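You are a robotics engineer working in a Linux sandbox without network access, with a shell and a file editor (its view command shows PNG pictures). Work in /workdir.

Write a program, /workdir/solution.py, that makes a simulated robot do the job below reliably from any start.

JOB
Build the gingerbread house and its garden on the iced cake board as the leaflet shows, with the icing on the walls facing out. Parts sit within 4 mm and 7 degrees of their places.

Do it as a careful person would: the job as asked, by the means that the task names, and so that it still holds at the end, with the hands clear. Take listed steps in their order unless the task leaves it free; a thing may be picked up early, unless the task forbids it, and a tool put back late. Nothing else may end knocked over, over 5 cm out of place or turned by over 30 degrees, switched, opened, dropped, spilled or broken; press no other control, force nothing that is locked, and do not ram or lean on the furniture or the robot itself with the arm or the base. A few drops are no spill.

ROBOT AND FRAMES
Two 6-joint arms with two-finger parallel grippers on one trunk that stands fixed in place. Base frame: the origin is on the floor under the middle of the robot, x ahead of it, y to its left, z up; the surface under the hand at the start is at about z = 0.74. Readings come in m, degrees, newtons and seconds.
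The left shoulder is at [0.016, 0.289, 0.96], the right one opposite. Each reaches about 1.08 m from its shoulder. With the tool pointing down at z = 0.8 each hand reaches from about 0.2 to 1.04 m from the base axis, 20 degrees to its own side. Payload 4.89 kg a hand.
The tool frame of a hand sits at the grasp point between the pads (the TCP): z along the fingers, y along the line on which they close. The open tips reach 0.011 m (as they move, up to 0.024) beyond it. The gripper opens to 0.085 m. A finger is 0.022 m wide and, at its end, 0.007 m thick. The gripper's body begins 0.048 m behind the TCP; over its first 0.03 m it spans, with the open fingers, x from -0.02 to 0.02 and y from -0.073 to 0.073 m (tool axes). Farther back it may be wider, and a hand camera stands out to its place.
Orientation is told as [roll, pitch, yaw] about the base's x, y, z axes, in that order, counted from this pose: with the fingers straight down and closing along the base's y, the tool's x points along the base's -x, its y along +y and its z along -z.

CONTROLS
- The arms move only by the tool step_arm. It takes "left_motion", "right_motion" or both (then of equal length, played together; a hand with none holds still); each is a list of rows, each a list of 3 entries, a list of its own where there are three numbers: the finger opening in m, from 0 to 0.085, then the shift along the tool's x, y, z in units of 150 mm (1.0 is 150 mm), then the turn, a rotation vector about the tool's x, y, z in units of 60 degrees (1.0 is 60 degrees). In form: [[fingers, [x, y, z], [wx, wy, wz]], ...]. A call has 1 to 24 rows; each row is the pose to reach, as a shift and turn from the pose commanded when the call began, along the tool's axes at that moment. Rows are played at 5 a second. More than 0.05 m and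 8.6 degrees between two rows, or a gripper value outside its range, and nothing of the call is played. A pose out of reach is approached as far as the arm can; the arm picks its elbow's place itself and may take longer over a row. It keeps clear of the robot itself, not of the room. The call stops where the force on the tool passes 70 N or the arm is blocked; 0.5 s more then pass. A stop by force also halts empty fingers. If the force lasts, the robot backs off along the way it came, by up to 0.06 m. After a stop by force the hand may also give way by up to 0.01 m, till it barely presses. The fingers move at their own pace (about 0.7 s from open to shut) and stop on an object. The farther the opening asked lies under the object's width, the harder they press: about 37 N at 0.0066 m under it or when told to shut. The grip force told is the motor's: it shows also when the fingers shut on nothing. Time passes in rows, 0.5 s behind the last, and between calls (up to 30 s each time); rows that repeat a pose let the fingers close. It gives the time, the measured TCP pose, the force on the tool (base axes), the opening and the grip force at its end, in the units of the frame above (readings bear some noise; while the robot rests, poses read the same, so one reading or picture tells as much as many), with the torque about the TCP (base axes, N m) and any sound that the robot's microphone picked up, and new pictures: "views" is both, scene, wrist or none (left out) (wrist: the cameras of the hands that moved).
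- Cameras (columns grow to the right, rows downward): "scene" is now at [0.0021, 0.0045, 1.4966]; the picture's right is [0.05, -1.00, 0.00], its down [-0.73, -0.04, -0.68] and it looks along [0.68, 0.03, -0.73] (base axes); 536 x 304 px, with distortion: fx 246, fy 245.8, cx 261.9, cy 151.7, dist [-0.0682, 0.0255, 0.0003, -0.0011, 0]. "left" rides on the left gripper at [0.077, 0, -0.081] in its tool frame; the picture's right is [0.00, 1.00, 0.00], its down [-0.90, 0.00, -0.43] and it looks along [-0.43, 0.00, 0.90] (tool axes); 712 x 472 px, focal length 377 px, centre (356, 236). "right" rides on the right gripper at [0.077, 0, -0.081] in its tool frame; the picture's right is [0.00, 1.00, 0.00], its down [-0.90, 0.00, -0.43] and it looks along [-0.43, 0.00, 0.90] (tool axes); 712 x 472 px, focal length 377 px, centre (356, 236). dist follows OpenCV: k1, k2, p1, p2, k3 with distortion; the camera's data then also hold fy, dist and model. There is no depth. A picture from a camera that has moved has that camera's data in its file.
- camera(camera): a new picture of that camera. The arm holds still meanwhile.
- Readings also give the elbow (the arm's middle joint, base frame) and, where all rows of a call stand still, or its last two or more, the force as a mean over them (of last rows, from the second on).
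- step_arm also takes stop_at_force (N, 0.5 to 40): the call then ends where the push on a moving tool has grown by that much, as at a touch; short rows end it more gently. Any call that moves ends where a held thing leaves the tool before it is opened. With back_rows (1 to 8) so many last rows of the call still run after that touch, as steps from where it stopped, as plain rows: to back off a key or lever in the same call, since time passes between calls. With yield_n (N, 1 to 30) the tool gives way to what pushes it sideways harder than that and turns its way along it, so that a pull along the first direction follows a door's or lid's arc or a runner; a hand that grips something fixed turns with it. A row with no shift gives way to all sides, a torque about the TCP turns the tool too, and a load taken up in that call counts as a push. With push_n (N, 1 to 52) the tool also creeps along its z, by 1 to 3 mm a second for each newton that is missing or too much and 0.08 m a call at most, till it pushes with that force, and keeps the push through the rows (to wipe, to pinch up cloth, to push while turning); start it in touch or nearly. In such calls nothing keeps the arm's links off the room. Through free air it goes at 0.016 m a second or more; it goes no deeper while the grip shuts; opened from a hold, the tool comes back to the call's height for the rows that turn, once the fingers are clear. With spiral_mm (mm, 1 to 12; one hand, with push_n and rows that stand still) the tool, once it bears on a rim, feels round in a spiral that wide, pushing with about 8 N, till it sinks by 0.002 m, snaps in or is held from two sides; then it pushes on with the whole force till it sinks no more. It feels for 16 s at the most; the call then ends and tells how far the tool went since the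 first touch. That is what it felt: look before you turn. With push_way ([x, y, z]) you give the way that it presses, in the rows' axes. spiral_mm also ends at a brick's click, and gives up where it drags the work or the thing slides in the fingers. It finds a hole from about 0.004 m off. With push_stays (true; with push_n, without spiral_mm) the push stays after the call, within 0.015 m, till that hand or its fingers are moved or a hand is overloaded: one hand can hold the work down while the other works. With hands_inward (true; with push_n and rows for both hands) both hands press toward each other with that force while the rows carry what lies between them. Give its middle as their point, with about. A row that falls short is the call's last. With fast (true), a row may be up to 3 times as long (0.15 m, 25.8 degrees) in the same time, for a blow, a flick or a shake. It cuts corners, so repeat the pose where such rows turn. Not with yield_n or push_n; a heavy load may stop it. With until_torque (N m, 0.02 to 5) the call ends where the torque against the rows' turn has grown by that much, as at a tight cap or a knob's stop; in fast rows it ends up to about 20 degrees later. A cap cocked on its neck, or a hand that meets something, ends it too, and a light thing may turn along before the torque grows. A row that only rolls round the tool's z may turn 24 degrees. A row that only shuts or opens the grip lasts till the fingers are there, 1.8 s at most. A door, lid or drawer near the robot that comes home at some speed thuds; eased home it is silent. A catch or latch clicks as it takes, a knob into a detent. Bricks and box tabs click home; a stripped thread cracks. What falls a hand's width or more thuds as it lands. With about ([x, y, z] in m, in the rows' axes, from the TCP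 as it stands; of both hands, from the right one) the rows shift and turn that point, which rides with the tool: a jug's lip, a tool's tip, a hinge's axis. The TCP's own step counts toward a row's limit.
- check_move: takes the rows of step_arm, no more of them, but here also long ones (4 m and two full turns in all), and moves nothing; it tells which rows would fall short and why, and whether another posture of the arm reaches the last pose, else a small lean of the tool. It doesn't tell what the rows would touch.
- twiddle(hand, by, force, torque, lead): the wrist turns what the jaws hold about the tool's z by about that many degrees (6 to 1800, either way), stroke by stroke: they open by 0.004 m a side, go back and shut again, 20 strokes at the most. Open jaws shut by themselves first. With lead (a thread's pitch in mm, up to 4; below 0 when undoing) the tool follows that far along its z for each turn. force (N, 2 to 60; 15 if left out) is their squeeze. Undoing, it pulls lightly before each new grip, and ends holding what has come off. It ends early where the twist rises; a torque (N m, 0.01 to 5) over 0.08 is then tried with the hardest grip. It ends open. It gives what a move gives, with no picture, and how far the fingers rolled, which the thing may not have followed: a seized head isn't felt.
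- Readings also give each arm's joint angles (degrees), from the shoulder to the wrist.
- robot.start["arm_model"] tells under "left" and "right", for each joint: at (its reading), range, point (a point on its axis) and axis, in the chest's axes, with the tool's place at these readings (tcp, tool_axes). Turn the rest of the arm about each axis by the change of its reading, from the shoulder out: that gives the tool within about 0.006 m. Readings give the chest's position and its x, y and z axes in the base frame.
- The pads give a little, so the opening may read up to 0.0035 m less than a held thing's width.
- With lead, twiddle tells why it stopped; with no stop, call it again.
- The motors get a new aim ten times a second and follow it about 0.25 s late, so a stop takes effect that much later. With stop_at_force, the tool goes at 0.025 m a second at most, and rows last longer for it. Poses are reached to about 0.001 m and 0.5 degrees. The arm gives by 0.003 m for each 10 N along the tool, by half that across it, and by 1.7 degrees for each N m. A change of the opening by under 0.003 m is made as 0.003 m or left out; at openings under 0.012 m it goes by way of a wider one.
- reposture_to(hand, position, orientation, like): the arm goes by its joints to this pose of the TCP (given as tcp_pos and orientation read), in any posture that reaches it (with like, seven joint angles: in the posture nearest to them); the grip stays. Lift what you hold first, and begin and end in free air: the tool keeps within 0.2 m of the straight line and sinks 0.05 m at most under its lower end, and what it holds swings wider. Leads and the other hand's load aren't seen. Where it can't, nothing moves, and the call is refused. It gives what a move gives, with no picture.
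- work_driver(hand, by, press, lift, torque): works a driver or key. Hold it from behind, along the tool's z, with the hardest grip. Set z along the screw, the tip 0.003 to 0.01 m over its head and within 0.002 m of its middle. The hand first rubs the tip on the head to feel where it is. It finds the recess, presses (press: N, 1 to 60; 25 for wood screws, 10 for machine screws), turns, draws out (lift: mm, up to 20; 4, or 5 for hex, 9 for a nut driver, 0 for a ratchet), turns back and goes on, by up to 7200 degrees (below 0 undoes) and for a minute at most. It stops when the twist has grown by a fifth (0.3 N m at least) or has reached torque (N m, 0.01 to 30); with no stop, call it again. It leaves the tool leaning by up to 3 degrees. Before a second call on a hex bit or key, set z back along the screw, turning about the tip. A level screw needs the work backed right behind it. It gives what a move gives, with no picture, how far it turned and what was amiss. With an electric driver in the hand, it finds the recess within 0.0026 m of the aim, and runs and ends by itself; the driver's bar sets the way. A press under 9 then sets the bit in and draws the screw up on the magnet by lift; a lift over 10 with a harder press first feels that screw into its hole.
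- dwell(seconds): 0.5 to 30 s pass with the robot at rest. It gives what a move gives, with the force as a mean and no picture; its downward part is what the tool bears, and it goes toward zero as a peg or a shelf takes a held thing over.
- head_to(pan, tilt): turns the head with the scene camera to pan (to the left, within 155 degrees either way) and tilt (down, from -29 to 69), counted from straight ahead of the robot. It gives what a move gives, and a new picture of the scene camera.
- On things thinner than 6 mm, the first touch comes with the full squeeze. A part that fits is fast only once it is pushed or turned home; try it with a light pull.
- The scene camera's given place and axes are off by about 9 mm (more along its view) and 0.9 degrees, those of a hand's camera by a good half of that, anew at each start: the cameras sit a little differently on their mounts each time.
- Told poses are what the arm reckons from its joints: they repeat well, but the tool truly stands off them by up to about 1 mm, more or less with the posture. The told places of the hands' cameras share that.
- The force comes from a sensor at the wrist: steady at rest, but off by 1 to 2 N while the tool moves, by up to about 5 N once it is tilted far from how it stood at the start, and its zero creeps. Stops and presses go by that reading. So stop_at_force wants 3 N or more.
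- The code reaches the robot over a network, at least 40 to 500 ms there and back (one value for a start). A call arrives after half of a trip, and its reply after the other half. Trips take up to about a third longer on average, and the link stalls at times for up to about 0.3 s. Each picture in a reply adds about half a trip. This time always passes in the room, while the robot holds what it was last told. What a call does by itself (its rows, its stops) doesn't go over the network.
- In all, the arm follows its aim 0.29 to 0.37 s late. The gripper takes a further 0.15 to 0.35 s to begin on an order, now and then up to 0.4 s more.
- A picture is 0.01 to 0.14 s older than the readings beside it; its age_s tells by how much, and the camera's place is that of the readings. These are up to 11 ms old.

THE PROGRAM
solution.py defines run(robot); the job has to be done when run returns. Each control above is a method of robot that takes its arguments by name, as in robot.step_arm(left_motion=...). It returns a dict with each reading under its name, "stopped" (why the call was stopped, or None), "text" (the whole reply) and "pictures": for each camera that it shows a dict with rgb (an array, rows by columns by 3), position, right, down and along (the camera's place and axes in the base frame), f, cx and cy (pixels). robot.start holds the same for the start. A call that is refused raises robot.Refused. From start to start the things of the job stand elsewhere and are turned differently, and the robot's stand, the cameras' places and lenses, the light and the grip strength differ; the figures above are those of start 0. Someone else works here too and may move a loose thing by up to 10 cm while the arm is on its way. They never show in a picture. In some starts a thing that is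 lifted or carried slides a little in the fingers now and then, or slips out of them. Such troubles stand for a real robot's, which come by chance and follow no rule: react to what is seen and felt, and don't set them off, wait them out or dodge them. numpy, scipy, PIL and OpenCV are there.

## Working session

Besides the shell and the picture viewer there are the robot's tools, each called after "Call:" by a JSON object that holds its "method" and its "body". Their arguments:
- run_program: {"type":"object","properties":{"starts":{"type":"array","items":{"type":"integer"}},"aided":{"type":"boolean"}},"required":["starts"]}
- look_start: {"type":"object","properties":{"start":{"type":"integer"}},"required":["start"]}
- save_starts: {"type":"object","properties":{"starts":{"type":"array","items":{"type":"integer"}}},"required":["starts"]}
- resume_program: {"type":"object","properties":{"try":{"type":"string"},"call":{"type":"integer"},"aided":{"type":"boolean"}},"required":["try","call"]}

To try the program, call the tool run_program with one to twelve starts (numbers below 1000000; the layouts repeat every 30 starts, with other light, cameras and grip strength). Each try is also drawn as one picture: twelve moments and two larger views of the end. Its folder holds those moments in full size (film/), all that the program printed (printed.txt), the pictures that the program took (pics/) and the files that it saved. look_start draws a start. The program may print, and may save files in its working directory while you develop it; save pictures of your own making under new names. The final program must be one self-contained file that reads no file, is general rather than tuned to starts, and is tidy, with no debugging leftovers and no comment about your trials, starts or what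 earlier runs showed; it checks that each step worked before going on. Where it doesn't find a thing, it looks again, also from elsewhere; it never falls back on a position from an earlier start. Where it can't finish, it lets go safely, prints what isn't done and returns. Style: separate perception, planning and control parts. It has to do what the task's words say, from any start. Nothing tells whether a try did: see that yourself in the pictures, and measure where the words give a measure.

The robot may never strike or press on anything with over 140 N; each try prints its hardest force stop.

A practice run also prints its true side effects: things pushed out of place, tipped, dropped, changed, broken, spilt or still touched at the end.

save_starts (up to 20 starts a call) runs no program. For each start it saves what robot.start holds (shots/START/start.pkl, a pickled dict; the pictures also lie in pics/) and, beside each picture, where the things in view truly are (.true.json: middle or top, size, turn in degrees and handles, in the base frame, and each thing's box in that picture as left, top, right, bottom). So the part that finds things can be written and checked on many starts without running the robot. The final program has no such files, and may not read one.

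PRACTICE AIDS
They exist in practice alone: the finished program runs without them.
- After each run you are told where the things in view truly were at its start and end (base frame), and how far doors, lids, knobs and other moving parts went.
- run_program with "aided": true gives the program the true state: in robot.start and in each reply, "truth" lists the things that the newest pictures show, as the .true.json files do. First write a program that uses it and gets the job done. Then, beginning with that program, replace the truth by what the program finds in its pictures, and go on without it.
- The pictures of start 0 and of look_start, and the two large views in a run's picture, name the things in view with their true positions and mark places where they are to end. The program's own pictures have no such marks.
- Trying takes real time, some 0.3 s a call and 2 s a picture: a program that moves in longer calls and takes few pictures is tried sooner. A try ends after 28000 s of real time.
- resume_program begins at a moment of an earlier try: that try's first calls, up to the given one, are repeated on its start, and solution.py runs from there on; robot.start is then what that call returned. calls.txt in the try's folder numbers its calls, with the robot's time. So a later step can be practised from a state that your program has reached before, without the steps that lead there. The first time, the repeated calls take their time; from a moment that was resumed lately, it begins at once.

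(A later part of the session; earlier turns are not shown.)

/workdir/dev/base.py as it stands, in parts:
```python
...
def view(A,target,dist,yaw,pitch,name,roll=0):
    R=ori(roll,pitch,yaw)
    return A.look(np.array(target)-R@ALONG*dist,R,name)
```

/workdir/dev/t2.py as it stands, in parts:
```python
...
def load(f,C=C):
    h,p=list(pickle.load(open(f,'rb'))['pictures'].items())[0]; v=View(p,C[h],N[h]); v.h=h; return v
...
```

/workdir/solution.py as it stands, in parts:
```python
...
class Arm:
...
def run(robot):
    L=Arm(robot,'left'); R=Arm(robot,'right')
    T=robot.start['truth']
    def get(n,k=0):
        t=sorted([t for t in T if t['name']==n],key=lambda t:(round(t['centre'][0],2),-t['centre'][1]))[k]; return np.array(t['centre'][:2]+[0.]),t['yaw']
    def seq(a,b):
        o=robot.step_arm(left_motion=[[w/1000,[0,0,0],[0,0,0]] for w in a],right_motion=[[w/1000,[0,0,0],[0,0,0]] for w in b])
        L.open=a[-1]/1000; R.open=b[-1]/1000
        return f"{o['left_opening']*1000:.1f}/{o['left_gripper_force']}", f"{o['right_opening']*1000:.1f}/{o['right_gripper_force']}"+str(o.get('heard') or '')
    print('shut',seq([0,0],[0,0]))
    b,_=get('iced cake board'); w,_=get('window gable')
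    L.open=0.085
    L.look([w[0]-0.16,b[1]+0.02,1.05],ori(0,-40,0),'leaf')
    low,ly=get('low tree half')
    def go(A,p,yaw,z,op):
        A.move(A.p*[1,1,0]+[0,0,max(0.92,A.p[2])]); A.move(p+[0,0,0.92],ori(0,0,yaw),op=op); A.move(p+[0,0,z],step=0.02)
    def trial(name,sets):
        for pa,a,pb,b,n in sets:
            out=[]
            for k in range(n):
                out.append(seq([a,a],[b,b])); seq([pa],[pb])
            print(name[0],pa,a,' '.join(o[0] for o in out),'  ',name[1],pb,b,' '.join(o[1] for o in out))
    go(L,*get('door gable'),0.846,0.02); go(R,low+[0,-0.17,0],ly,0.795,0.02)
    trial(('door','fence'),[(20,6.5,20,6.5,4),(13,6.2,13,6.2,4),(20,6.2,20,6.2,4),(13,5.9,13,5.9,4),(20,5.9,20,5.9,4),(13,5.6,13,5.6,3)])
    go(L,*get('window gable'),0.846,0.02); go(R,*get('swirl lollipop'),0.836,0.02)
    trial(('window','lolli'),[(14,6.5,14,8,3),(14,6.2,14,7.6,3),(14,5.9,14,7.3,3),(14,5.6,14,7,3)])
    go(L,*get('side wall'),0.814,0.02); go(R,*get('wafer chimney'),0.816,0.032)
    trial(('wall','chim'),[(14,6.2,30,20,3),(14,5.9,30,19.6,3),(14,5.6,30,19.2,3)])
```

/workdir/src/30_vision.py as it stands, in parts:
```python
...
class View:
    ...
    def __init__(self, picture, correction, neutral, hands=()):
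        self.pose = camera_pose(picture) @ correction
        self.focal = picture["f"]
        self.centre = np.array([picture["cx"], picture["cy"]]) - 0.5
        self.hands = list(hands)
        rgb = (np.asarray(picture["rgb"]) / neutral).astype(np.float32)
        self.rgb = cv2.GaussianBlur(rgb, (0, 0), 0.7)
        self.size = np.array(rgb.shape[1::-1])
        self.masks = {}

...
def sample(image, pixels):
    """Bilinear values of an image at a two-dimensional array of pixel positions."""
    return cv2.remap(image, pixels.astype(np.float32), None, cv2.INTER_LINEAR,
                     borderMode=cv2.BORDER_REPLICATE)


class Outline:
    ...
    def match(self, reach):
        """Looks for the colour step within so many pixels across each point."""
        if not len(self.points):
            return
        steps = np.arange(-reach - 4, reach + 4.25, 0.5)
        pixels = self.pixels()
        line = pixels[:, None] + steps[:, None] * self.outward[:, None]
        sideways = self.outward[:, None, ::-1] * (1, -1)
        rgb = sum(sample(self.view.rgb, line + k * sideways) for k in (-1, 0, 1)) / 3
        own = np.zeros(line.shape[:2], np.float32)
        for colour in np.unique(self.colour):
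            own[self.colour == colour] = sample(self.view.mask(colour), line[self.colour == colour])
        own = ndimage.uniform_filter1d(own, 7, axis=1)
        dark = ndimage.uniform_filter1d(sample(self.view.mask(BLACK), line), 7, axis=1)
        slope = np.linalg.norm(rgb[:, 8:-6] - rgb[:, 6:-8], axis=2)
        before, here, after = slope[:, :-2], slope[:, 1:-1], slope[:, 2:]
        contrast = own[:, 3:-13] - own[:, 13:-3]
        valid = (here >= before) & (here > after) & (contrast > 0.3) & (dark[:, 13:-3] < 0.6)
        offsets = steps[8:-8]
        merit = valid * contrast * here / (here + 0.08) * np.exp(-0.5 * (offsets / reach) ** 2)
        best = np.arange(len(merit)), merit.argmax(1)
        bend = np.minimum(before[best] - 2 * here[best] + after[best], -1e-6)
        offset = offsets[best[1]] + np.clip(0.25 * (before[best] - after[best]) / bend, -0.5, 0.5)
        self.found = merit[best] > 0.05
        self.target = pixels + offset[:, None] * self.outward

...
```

View /workdir/v/a.png

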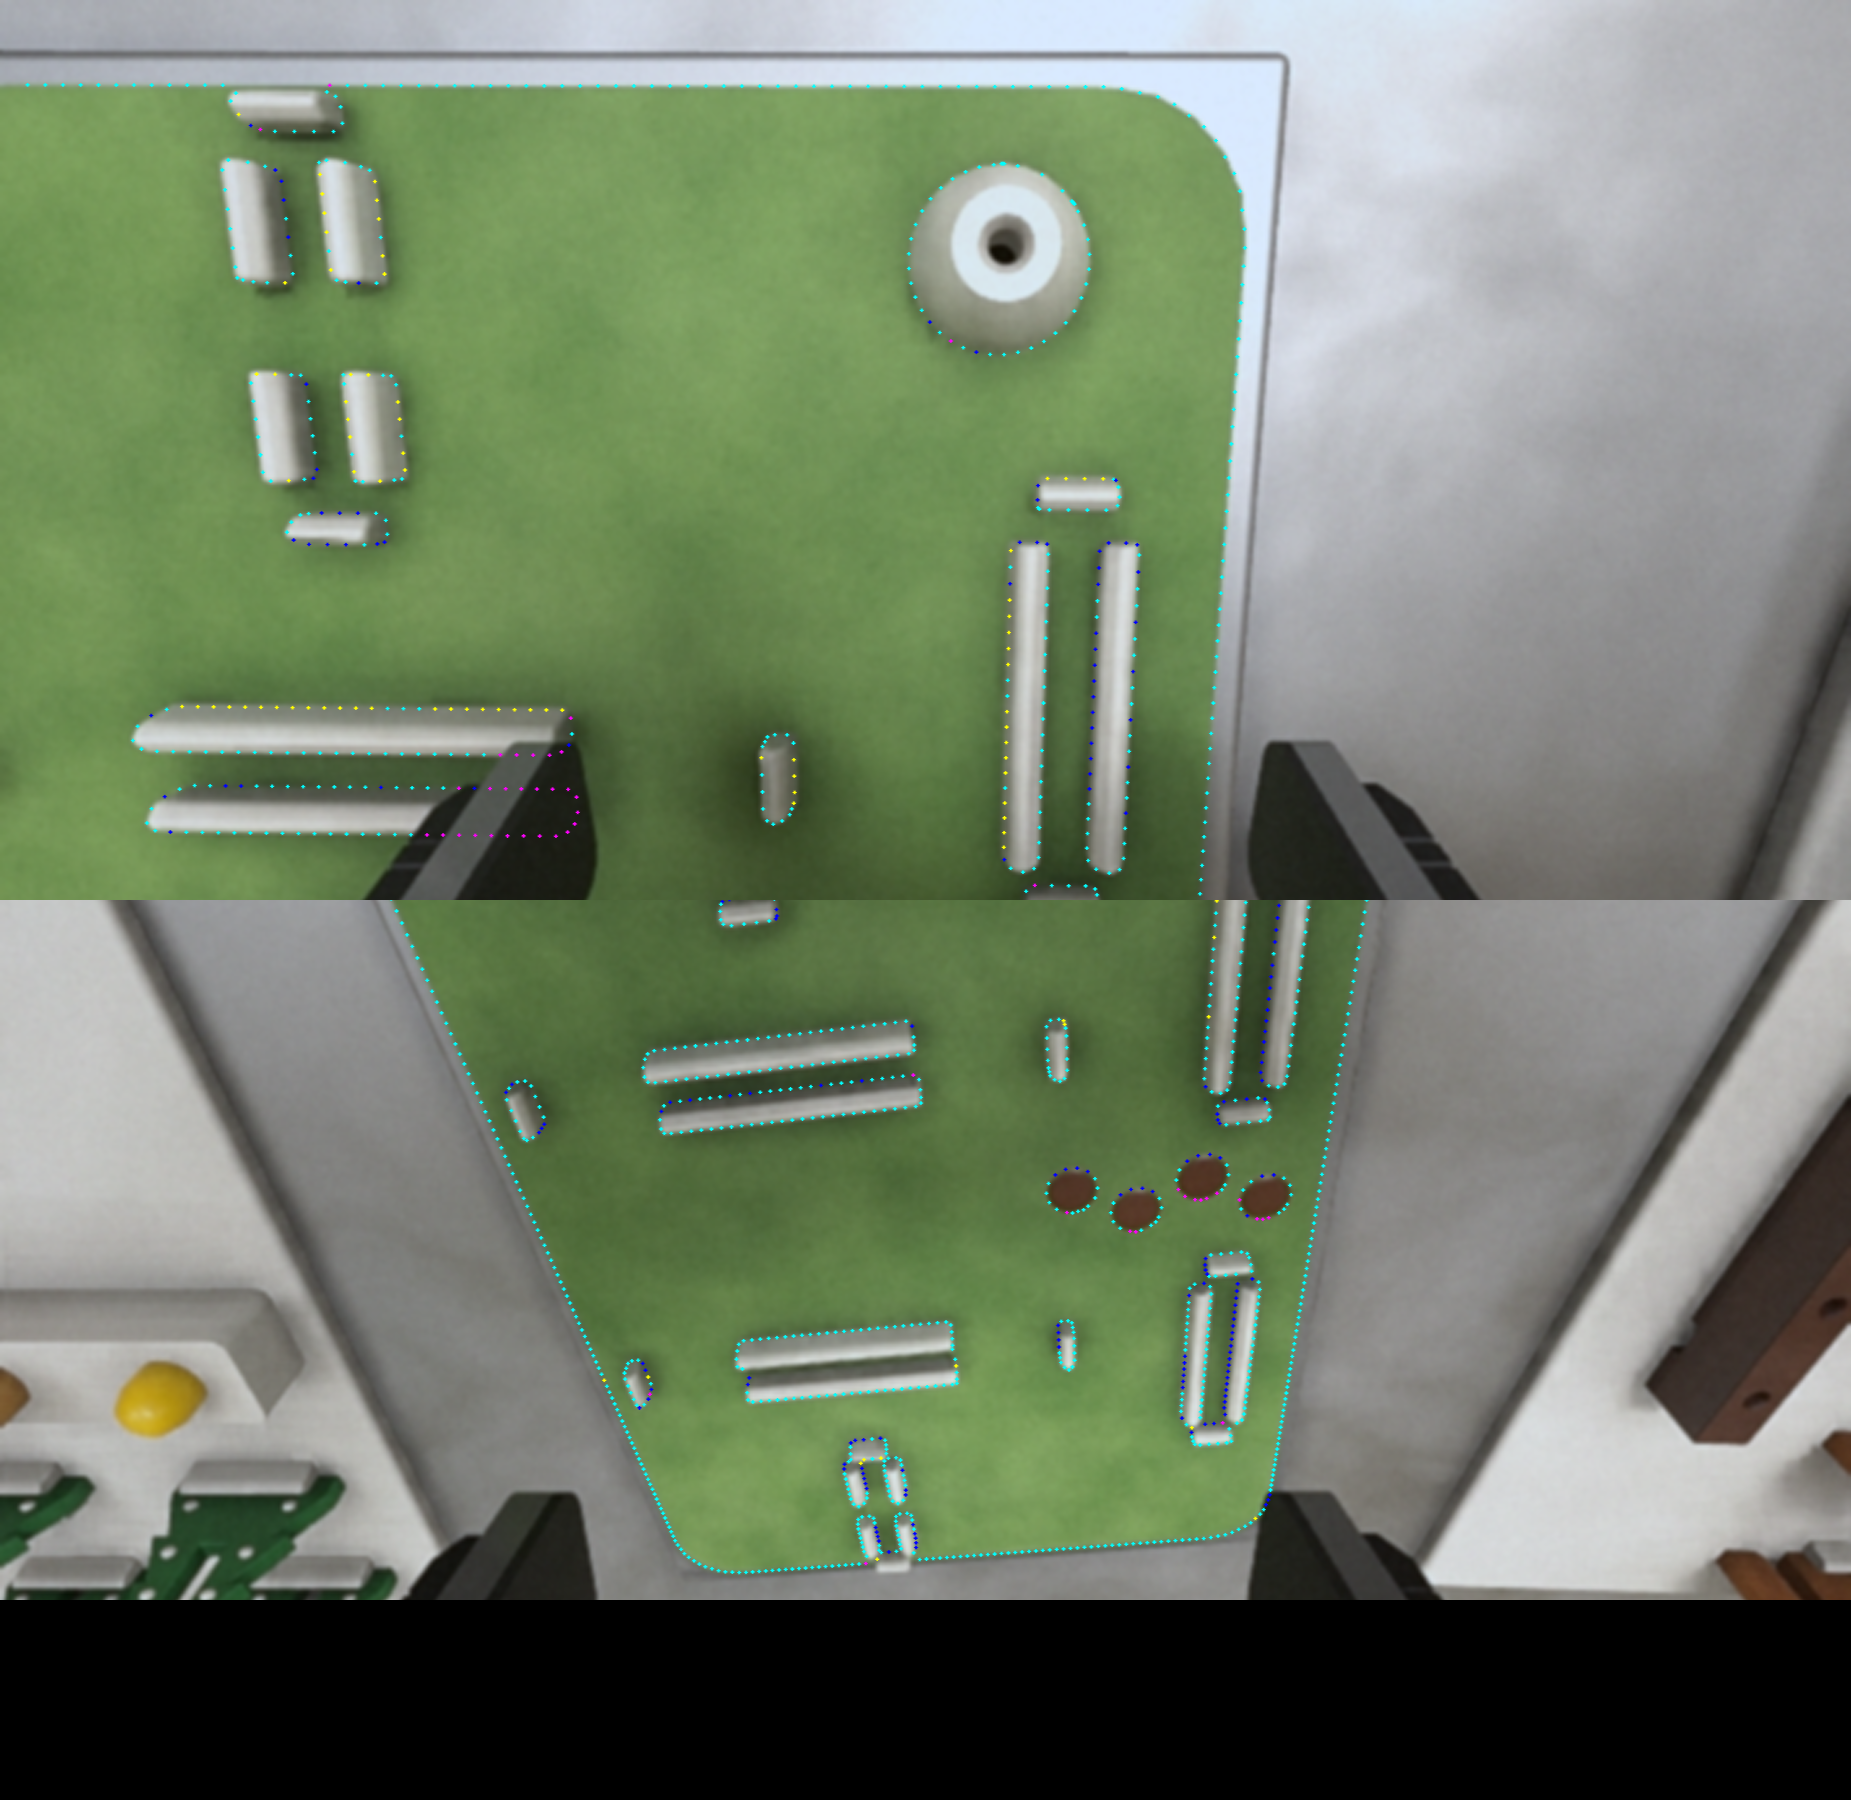

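```bash
cd /workdir; python - <<'E'
s=open('src/30_vision.py').read()
s=s.replace("""        self.rgb = cv2.GaussianBlur(rgb, (0, 0), 0.7)
""","""        self.light = cv2.GaussianBlur(rgb * rgb, (0, 0), 0.7)
        self.rgb = np.sqrt(self.light)
""")
s=s.replace("""        rgb = sum(sample(self.view.rgb, line + k * sideways) for k in (-1, 0, 1)) / 3
""","""        light = sum(sample(self.view.light, line + k * sideways) for k in (-1, 0, 1)) / 3
""")
s=s.replace("slope = np.linalg.norm(rgb[:, 8:-6] - rgb[:, 6:-8], axis=2)","slope = np.linalg.norm(light[:, 8:-6] - light[:, 6:-8], axis=2)")
s=s.replace("here / (here + 0.08)","here / (here + 0.06)")
open('src/30_vision.py','w').write(s)
E
time python dev/t3.py
```

```text
bias [-0.12  0.01 -0.39 -0.36 -0.38 -0.2 ]
{'cz': 2.39, 'cx': 1.57, 'lx': 145.13, 'ly': 105.12, 'lr': 19.81, 'lz': -0.18, 'd0': 13.1, 'd1': 11.06, 'd2': 6.92, 'dx': 122.04, 'dy': -70.05, 'sr': 6.89, 'sz': 0.11, 'sx': 4.01, 'sy': -40.04, 'sd': 17.01, 'wx': 45.01, 'wo': 6.67, 'wy': 28.0, 'wl': 63.27, 'ww': 5.2, 'wh': 8.75, 'eo': 64.95, 'el': 11.12, 'ew': 3.84, 'eh': 9.29, 'fx': 56.03, 'fy': -82.01, 'fo': 6.7, 'fl': 51.13, 'fw': 5.44, 'fh': 6.05, 'fe': 33.08, 'gl': 11.3, 'gw': 4.23, 'gh': 6.43, 'tx': 112.15, 'ty': 28.01, 'te': 28.96, 'ts': 14.04, 'to': 6.58, 'tl': 15.03, 'tw': 4.87, 'th': 7.12}
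{'L': 61.75, 'H': 61.68, 's': 4.24, 'c': 45.05, 'f': 30.62}
{'L': 62.09, 's': 3.94, 'f': 31.34, 'up': -0.01, 'tc': 50.05, 'tw': 7.14, 'th': 13.07, 't1': 9.63, 't2': 4.99, 'n': 8.44, 'nf': 90.08, 'top': 97.92}
{'L': 67.9, 'a': -48.83, 'b': 36.17, 'hx': 4.77, 'hy': 8.41, 'ky': 0.27, 'r0': 11.22, 'r1': 11.21, 'z1': 17.86, 'r2': 8.0}
{'r0': 8.43, 'r1': 8.33, 'r2': 7.1, 'r3': 4.5, 'z0': 0.5}
w1 [ 0.3  -0.23  0.    0.23  0.04 -0.06]
w2 [-0.06 -0.41  0.   -0.    0.04 -0.05]
door [ 0.1   0.46  0.    0.02  0.06 -0.04]
win [ 0.29  0.3  -0.   -0.08  0.05 -0.03]
rl [ 0.74  0.13 -0.    0.    0.   -0.04]
rr [-0.09 -0.36 -0.01  0.   -0.   -0.06]
ridge [-0.11 -0.35 -0.01  0.    0.   -0.06]
yellow [-0.66  0.05  1.09  0.09  0.1   0.09]
chim [-0.55  0.03  0.96  0.63 -1.24  0.09]
green [-0.74  0.09  1.29 -0.13  0.18  0.01]
red [-0.81  0.12  0.99 -0.21  0.34  0.01]
lolli [-0.02 -0.17 -0.   -1.03 -0.02  0.09]
l1 [ 0.01 -0.6  -0.    0.15 -0.06 -0.04]
l2 [-0.06 -0.6   0.    0.24  0.05  0.04]
t1 [ 0.13 -0.76  0.   -0.02 -0.11 -0.02]
t2 [ 0.02 -0.77  0.01  0.05 -0.    0.17]
f1 [ 0.01 -0.58 -0.    0.59 -0.04  0.24]
f2 [-0.05 -0.64 -0.    0.82  0.08  0.4 ]
[array([ 1.01,  5.67, -8.57,  0.11, -0.11,  0.16]), array([ 2.69, -0.67,  7.82, -0.24, -0.53,  0.48])] [array([ 0.97,  5.62, -8.6 ,  0.1 , -0.13,  0.18]), array([ 2.8 , -0.75,  7.74, -0.25, -0.54,  0.5 ])] [ 658.11   26.5   748.01    0.07   -0.01 -173.48]
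real	0m19.313s
user	0m25.486s
sys	0m0.667s
```

```bash
cd /workdir; python - <<'E'
s=open('src/30_vision.py').read()
s=s.replace("""        self.light = cv2.GaussianBlur(rgb * rgb, (0, 0), 0.7)
        self.rgb = np.sqrt(self.light)
""","""        self.rgb = cv2.GaussianBlur(rgb, (0, 0), 0.7)
""")
s=s.replace("""        light = sum(sample(self.view.light, line""","""        rgb = sum(sample(self.view.rgb, line""")
s=s.replace("light[:, 8:-6] - light[:, 6:-8]","rgb[:, 8:-6] - rgb[:, 6:-8]").replace("here / (here + 0.06)","here / (here + 0.08)")
open('src/30_vision.py','w').write(s)
import json,glob,pickle,numpy as np
names=set()
for n in range(30):
    T={}
    for f in glob.glob(f'shots/{n}/pics/*.true.json'):
        for t in json.load(open(f))['things']:
            T[(t['name'],tuple(t['centre']))]=t; names.add(t['name'])
    g=lambda nm:sorted([(t['centre'][0],t['centre'][1],int(t['yaw'])) for (k,_),t in T.items() if k==nm])
    st=pickle.load(open(f'shots/{n}/start.pkl','rb'))
    b=[t for (k,_),t in T.items() if k=='iced cake board'][0]
    print(n,'B',b['centre'],int(b['yaw']),'w1',g('side wall')[0],'rf',g('roof panel'),'rg',g('chocolate ridge bar'),'ch',g('wafer chimney'),'| L',np.round(st['left_tcp_pos'],2),'R',np.round(st['right_tcp_pos'],2))
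print(names)
E
python - <<'E'
import cv2,numpy as np
ims=[cv2.resize(cv2.imread(f'/workdir/shots/{n}/pics/000_scene.png')[20:250,90:450],None,fx=1.05,fy=1.05) for n in range(30)]
for n,i in enumerate(ims): cv2.putText(i,str(n),(3,18),0,0.6,(0,0,255),2)
cv2.imwrite('/workdir/v/m.png',np.vstack([np.hstack(ims[i:i+5]) for i in range(0,30,5)]))
E
```

```text
0 B [0.659, 0.027, 0.752] -173 w1 (0.634, 0.385, -93) rf [(0.561, 0.389, -93), (0.59, -0.28, -90)] rg [(0.652, 0.259, -93)] ch [(0.695, -0.23, -90)] | L [0.55 0.11 0.99] R [ 0.66 -0.34  1.04]
1 B [0.711, 0.103, 0.752] -2 w1 (0.678, 0.405, -90) rf [(0.605, 0.405, -90), (0.659, -0.205, 83)] rg [(0.788, 0.282, 110)] ch [(0.745, -0.18, -90)] | L [0.57 0.23 1.05] R [ 0.67 -0.39  1.06]
2 B [0.503, 0.032, 0.752] -89 w1 (0.481, 0.373, -87) rf [(0.409, 0.369, -87), (0.472, -0.349, -87)] rg [(0.586, 0.262, -62)] ch [(0.545, -0.23, -90)] | L [0.54 0.15 1.08] R [ 0.6  -0.42  1.02]
3 B [0.687, -0.085, 0.752] 90 w1 (0.623, 0.286, -93) rf [(0.55, 0.29, -93), (0.596, -0.435, -176)] rg [(0.567, 0.158, -62)] ch [(0.695, -0.33, -90)] | L [0.55 0.12 1.04] R [ 0.65 -0.46  0.99]
4 B [0.694, 0.028, 0.752] 0 w1 (0.632, 0.382, -90) rf [(0.553, 0.48, 77), (0.59, -0.28, -90)] rg [(0.699, 0.271, -91)] ch [(0.695, -0.23, -90)] | L [0.55 0.13 1.02] R [ 0.7  -0.33  1.04]
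5 B [0.755, 0.097, 0.752] -99 w1 (0.672, 0.453, -85) rf [(0.599, 0.447, -85), (0.641, -0.199, -69)] rg [(0.799, 0.34, -76)] ch [(0.745, -0.18, -90)] | L [0.57 0.18 1.08] R [ 0.38 -0.63  1.  ]
6 B [0.565, 0.016, 0.752] -90 w1 (0.536, 0.383, -94) rf [(0.414, 0.344, 80), (0.508, -0.228, 94)] rg [(0.552, 0.256, -94)] ch [(0.595, -0.23, -90)] | L [0.55 0.13 1.08] R [ 0.61 -0.43  0.99]
7 B [0.553, 0.082, 0.752] -88 w1 (0.521, 0.425, -88) rf [(0.448, 0.423, -88), (0.492, -0.331, -147)] rg [(0.598, 0.305, -123)] ch [(0.595, -0.18, -90)] | L [0.65 0.26 1.05] R [ 0.55 -0.24  1.07]
8 B [0.642, 0.03, 0.752] 80 w1 (0.64, 0.375, -90) rf [(0.552, 0.451, -87), (0.59, -0.28, -90)] rg [(0.665, 0.25, -90)] ch [(0.695, -0.23, -90)] | L [0.54 0.14 0.98] R [ 0.51 -0.24  1.07]
9 B [0.585, 0.027, 0.752] -89 w1 (0.538, 0.377, -85) rf [(0.443, 0.384, 113), (0.49, -0.28, -90)] rg [(0.573, 0.255, -85)] ch [(0.595, -0.23, -90)] | L [0.53 0.19 1.08] R [ 0.53 -0.31  1.08]
10 B [0.594, 0.081, 0.752] -84 w1 (0.54, 0.425, -90) rf [(0.455, 0.455, 95), (0.49, -0.23, -90)] rg [(0.565, 0.3, -90)] ch [(0.595, -0.18, -90)] | L [0.67 0.19 0.99] R [ 0.54 -0.27  1.05]
11 B [0.722, 0.083, 0.752] -170 w1 (0.69, 0.425, -90) rf [(0.586, 0.485, -177), (0.64, -0.23, -90)] rg [(0.677, 0.305, -83)] ch [(0.745, -0.18, -90)] | L [0.54 0.17 0.99] R [ 0.63 -0.36  1.05]
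12 B [0.709, -0.027, 0.752] -91 w1 (0.64, 0.325, -90) rf [(0.567, 0.325, -90), (0.59, -0.33, -90)] rg [(0.665, 0.2, -90)] ch [(0.695, -0.28, -90)] | L [0.55 0.09 1.  ] R [ 0.53 -0.32  1.08]
13 B [0.575, 0.037, 0.752] -177 w1 (0.516, 0.362, -90) rf [(0.425, 0.387, -61), (0.49, -0.28, -90)] rg [(0.62, 0.23, -89)] ch [(0.595, -0.23, -90)] | L [0.55 0.12 1.05] R [ 0.61 -0.38  1.08]
14 B [0.624, 0.058, 0.752] 177 w1 (0.571, 0.433, -89) rf [(0.462, 0.42, -78), (0.545, -0.214, 1)] rg [(0.597, 0.309, -89)] ch [(0.645, -0.18, -90)] | L [0.53 0.17 1.05] R [ 0.6  -0.28  1.05]
15 B [0.55, -0.024, 0.752] -89 w1 (0.54, 0.328, -92) rf [(0.472, 0.424, 88), (0.507, -0.294, -105)] rg [(0.493, 0.192, 64)] ch [(0.595, -0.28, -90)] | L [0.54 0.14 1.01] R [ 0.5  -0.39  1.03]
16 B [0.546, -0.018, 0.752] -86 w1 (0.47, 0.327, -88) rf [(0.381, 0.275, -169), (0.44, -0.33, -90)] rg [(0.499, 0.203, -88)] ch [(0.545, -0.28, -90)] | L [0.6  0.13 1.02] R [ 0.49 -0.33  1.06]
17 B [0.63, -0.02, 0.752] -90 w1 (0.583, 0.327, -94) rf [(0.493, 0.397, 73), (0.54, -0.33, -90)] rg [(0.682, 0.215, 85)] ch [(0.645, -0.28, -90)] | L [0.62 0.11 1.07] R [ 0.48 -0.34  1.05]
18 B [0.607, -0.013, 0.752] -94 w1 (0.52, 0.33, -90) rf [(0.431, 0.329, -71), (0.491, -0.395, -88)] rg [(0.629, 0.231, 77)] ch [(0.595, -0.28, -90)] | L [0.55 0.1  1.02] R [ 0.55 -0.41  0.99]
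19 B [0.573, -0.057, 0.752] 176 w1 (0.574, 0.276, -89) rf [(0.502, 0.29, 82), (0.54, -0.38, -90)] rg [(0.657, 0.138, -93)] ch [(0.645, -0.33, -90)] | L [0.61 0.13 1.03] R [ 0.54 -0.43  1.03]
20 B [0.491, 0.122, 0.752] -5 w1 (0.476, 0.433, -87) rf [(0.404, 0.428, -87), (0.465, -0.276, -101)] rg [(0.44, 0.28, 84)] ch [(0.545, -0.18, -90)] | L [0.53 0.19 1.  ] R [ 0.69 -0.41  1.03]
21 B [0.654, 0.084, 0.752] 179 w1 (0.584, 0.466, -80) rf [(0.512, 0.454, -80), (0.54, -0.18, -90)] rg [(0.63, 0.348, -80)] ch [(0.645, -0.13, -90)] | L [0.62 0.22 1.08] R [ 0.58 -0.23  1.06]
22 B [0.497, 0.003, 0.752] 178 w1 (0.472, 0.398, -85) rf [(0.375, 0.46, -75), (0.44, -0.28, -90)] rg [(0.589, 0.278, -49)] ch [(0.545, -0.23, -90)] | L [0.55 0.11 1.02] R [ 0.66 -0.37  1.02]
23 B [0.644, 0.033, 0.752] -86 w1 (0.637, 0.384, -93) rf [(0.555, 0.334, -79), (0.59, -0.28, -90)] rg [(0.726, 0.239, 77)] ch [(0.695, -0.23, -90)] | L [0.55 0.1  1.04] R [ 0.63 -0.38  1.04]
24 B [0.679, 0.084, 0.752] 6 w1 (0.633, 0.433, -91) rf [(0.549, 0.454, 112), (0.6, -0.181, 102)] rg [(0.656, 0.308, -91)] ch [(0.695, -0.18, -90)] | L [0.59 0.22 1.05] R [ 0.53 -0.3   1.02]
25 B [0.686, 0.035, 0.752] -88 w1 (0.637, 0.376, -89) rf [(0.547, 0.314, -180), (0.59, -0.28, -90)] rg [(0.664, 0.252, -89)] ch [(0.695, -0.23, -90)] | L [0.71 0.25 0.98] R [ 0.55 -0.38  1.03]
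26 B [0.544, 0.08, 0.752] -91 w1 (0.485, 0.453, -92) rf [(0.379, 0.424, -4), (0.441, -0.277, 85)] rg [(0.546, 0.328, 108)] ch [(0.532, -0.183, -89)] | L [0.65 0.2  1.05] R [ 0.54 -0.3   1.01]
27 B [0.663, 0.046, 0.752] 176 w1 (0.64, 0.429, -76) rf [(0.552, 0.395, 90), (0.593, -0.189, -111)] rg [(0.695, 0.314, -76)] ch [(0.695, -0.18, -90)] | L [0.67 0.24 1.02] R [ 0.63 -0.36  1.07]
28 B [0.601, -0.036, 0.752] 173 w1 (0.581, 0.332, -87) rf [(0.489, 0.266, -38), (0.54, -0.33, -90)] rg [(0.673, 0.177, -6)] ch [(0.645, -0.28, -90)] | L [0.55 0.09 1.  ] R [ 0.63 -0.49  1.01]
29 B [0.58, -0.068, 0.752] -84 w1 (0.59, 0.275, -90) rf [(0.46, 0.231, 90), (0.556, -0.399, 67)] rg [(0.676, 0.161, -99)] ch [(0.645, -0.33, -90)] | L [0.56 0.05 1.08] R [ 0.54 -0.43  1.03]
{'window gable', 'wafer chimney', 'tall tree half', 'side wall', 'gumdrop', 'swirl lollipop', 'low tree half', 'chocolate ridge bar', 'roof panel', 'door gable', 'iced cake board'}
```

View /workdir/v/m.png

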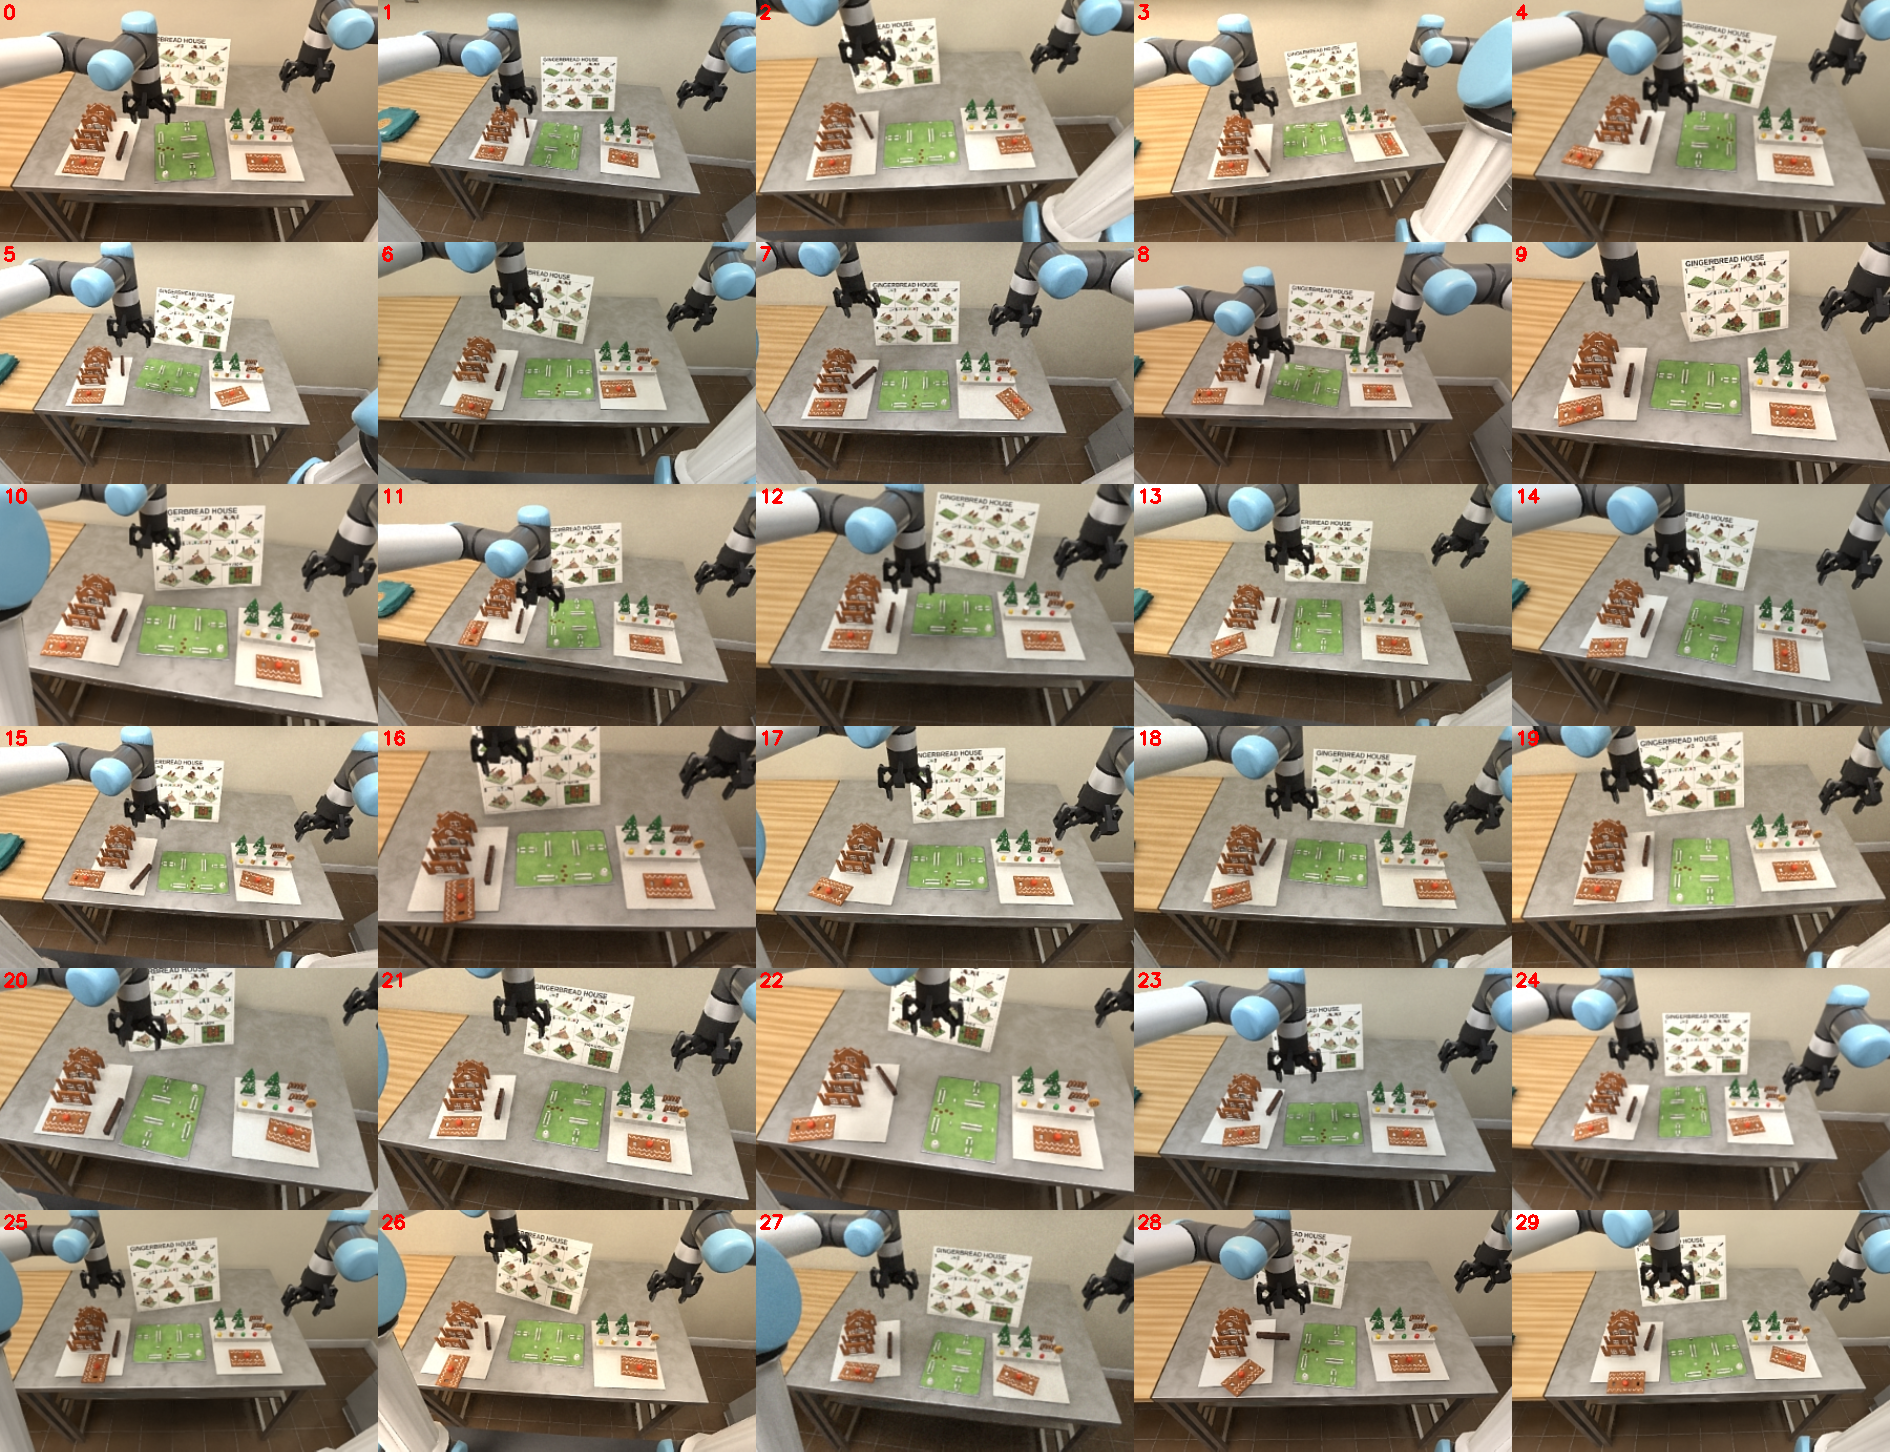

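```bash
cd /workdir; python - <<'E'
import json,glob,pickle,numpy as np,cv2
ims=[]
for n in range(30):
    T={}
    for f in glob.glob(f'shots/{n}/pics/*.true.json'):
        for t in json.load(open(f))['things']: T[(t['name'],tuple(t['centre']))]=t
    L=list(T.values())
    lo=[t for t in L if t['name']=='swirl lollipop'][0]['centre']
    rel=sorted((t['name'][:4],round((t['centre'][0]-lo[0])*200)*5,round((t['centre'][1]-lo[1])*200)*5,t['foot_top_z'][0],t['tilt']) for t in L if t['name'][:4] in('gumd','wafe','low ','tall','swir'))
    if n==0: ref=set(rel); print(rel)
    print(n,[r for r in rel if r not in ref],[(t['name'],t['foot_top_z'],t['tilt']) for t in L if t['name'][:4] in('roof','choc','side','door','wind') and (t['tilt'] or t['foot_top_z'][0]!=.75)],{int(t['yaw']) for t in L if t['name'][:4] in('side','door','wind')})
    st=pickle.load(open(f'shots/{n}/start.pkl','rb')); p=st['pictures']['scene']
    b=[t for t in L if t['name']=='iced cake board'][0]['centre']
    xs=b[0]+np.arange(0.5,0.0,-0.0025); ys=b[1]+np.arange(0.46,-0.46,-0.0025)
    P=np.stack([*np.meshgrid(xs,ys,indexing='ij'),np.full((len(xs),len(ys)),0.74)],-1).reshape(-1,3)
    R=np.array([p['right'],p['down'],p['along']]); Q=(P-p['position'])@R.T
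    K=np.array([[p['f'],0,p['cx']],[0,p.get('fy',p['f']),p['cy']],[0,0,1]])
    uv=cv2.projectPoints(Q,np.zeros(3),np.zeros(3),K,np.array(p['dist']))[0].reshape(len(xs),len(ys),2).astype(np.float32)
    im=cv2.remap(p['rgb'][:,:,::-1].copy(),uv,None,cv2.INTER_LINEAR)
    for d in (0.2,0.3): cv2.line(im,(0,int((0.5-d)/0.0025)),(400,int((0.5-d)/0.0025)),(255,0,0),1)
    cv2.putText(im,str(n),(3,18),0,0.6,(0,0,255),2); ims.append(im)
cv2.imwrite('/workdir/v/m.png',np.vstack([np.hstack(ims[i:i+5]) for i in range(0,30,5)]))
cv2.imwrite('v/a.png',cv2.resize(cv2.imread('shots/26/pics/000_right.png'),None,fx=1.6,fy=1.6,interpolation=cv2.INTER_CUBIC))
print(p.keys())
E
```

```text
[('gumd', 0, 50, 0.762, 0), ('gumd', 0, 100, 0.762, 0), ('gumd', 0, 200, 0.762, 0), ('low ', 65, 100, 0.75, 0), ('low ', 65, 185, 0.75, 0), ('swir', 0, 0, 0.753, 2), ('tall', 115, 185, 0.75, 0), ('wafe', 0, 150, 0.762, 0)]
0 [] [] {-93}
1 [] [] {-90}
2 [] [] {-87}
3 [] [] {-93}
4 [] [('roof panel', [0.74, 0.782], 8)] {-90}
5 [('swir', 0, 0, 0.753, 1), ('tall', 115, 100, 0.75, 0)] [] {-85}
6 [('swir', 0, 0, 0.753, 1)] [] {-94}
7 [('swir', 0, 0, 0.753, 1)] [] {-88}
8 [] [] {-90}
9 [] [] {-85}
10 [] [] {-90}
11 [] [] {-90}
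12 [] [] {-90}
13 [] [] {-90}
14 [('swir', 0, 0, 0.753, 1)] [] {-89}
15 [] [] {-92}
16 [] [] {-88}
17 [] [] {-94}
18 [] [] {-90}
19 [] [] {-89}
20 [] [] {-87}
21 [] [] {-80}
22 [] [] {-85}
23 [] [] {-93}
24 [] [] {-91}
25 [] [] {-89}
26 [('gumd', -5, 100, 0.762, 0), ('gumd', -5, 200, 0.762, 0), ('low ', 60, 100, 0.75, 0), ('low ', 60, 185, 0.75, 0), ('tall', 110, 185, 0.75, 0), ('wafe', -5, 150, 0.762, 0)] [] {-92}
27 [] [] {-76}
28 [] [] {-87}
29 [] [('roof panel', [0.74, 0.78], 13)] {-90}
dict_keys(['position', 'right', 'down', 'along', 'f', 'cx', 'cy', 'fy', 'dist', 'model', 'age_s', 'rgb'])
```

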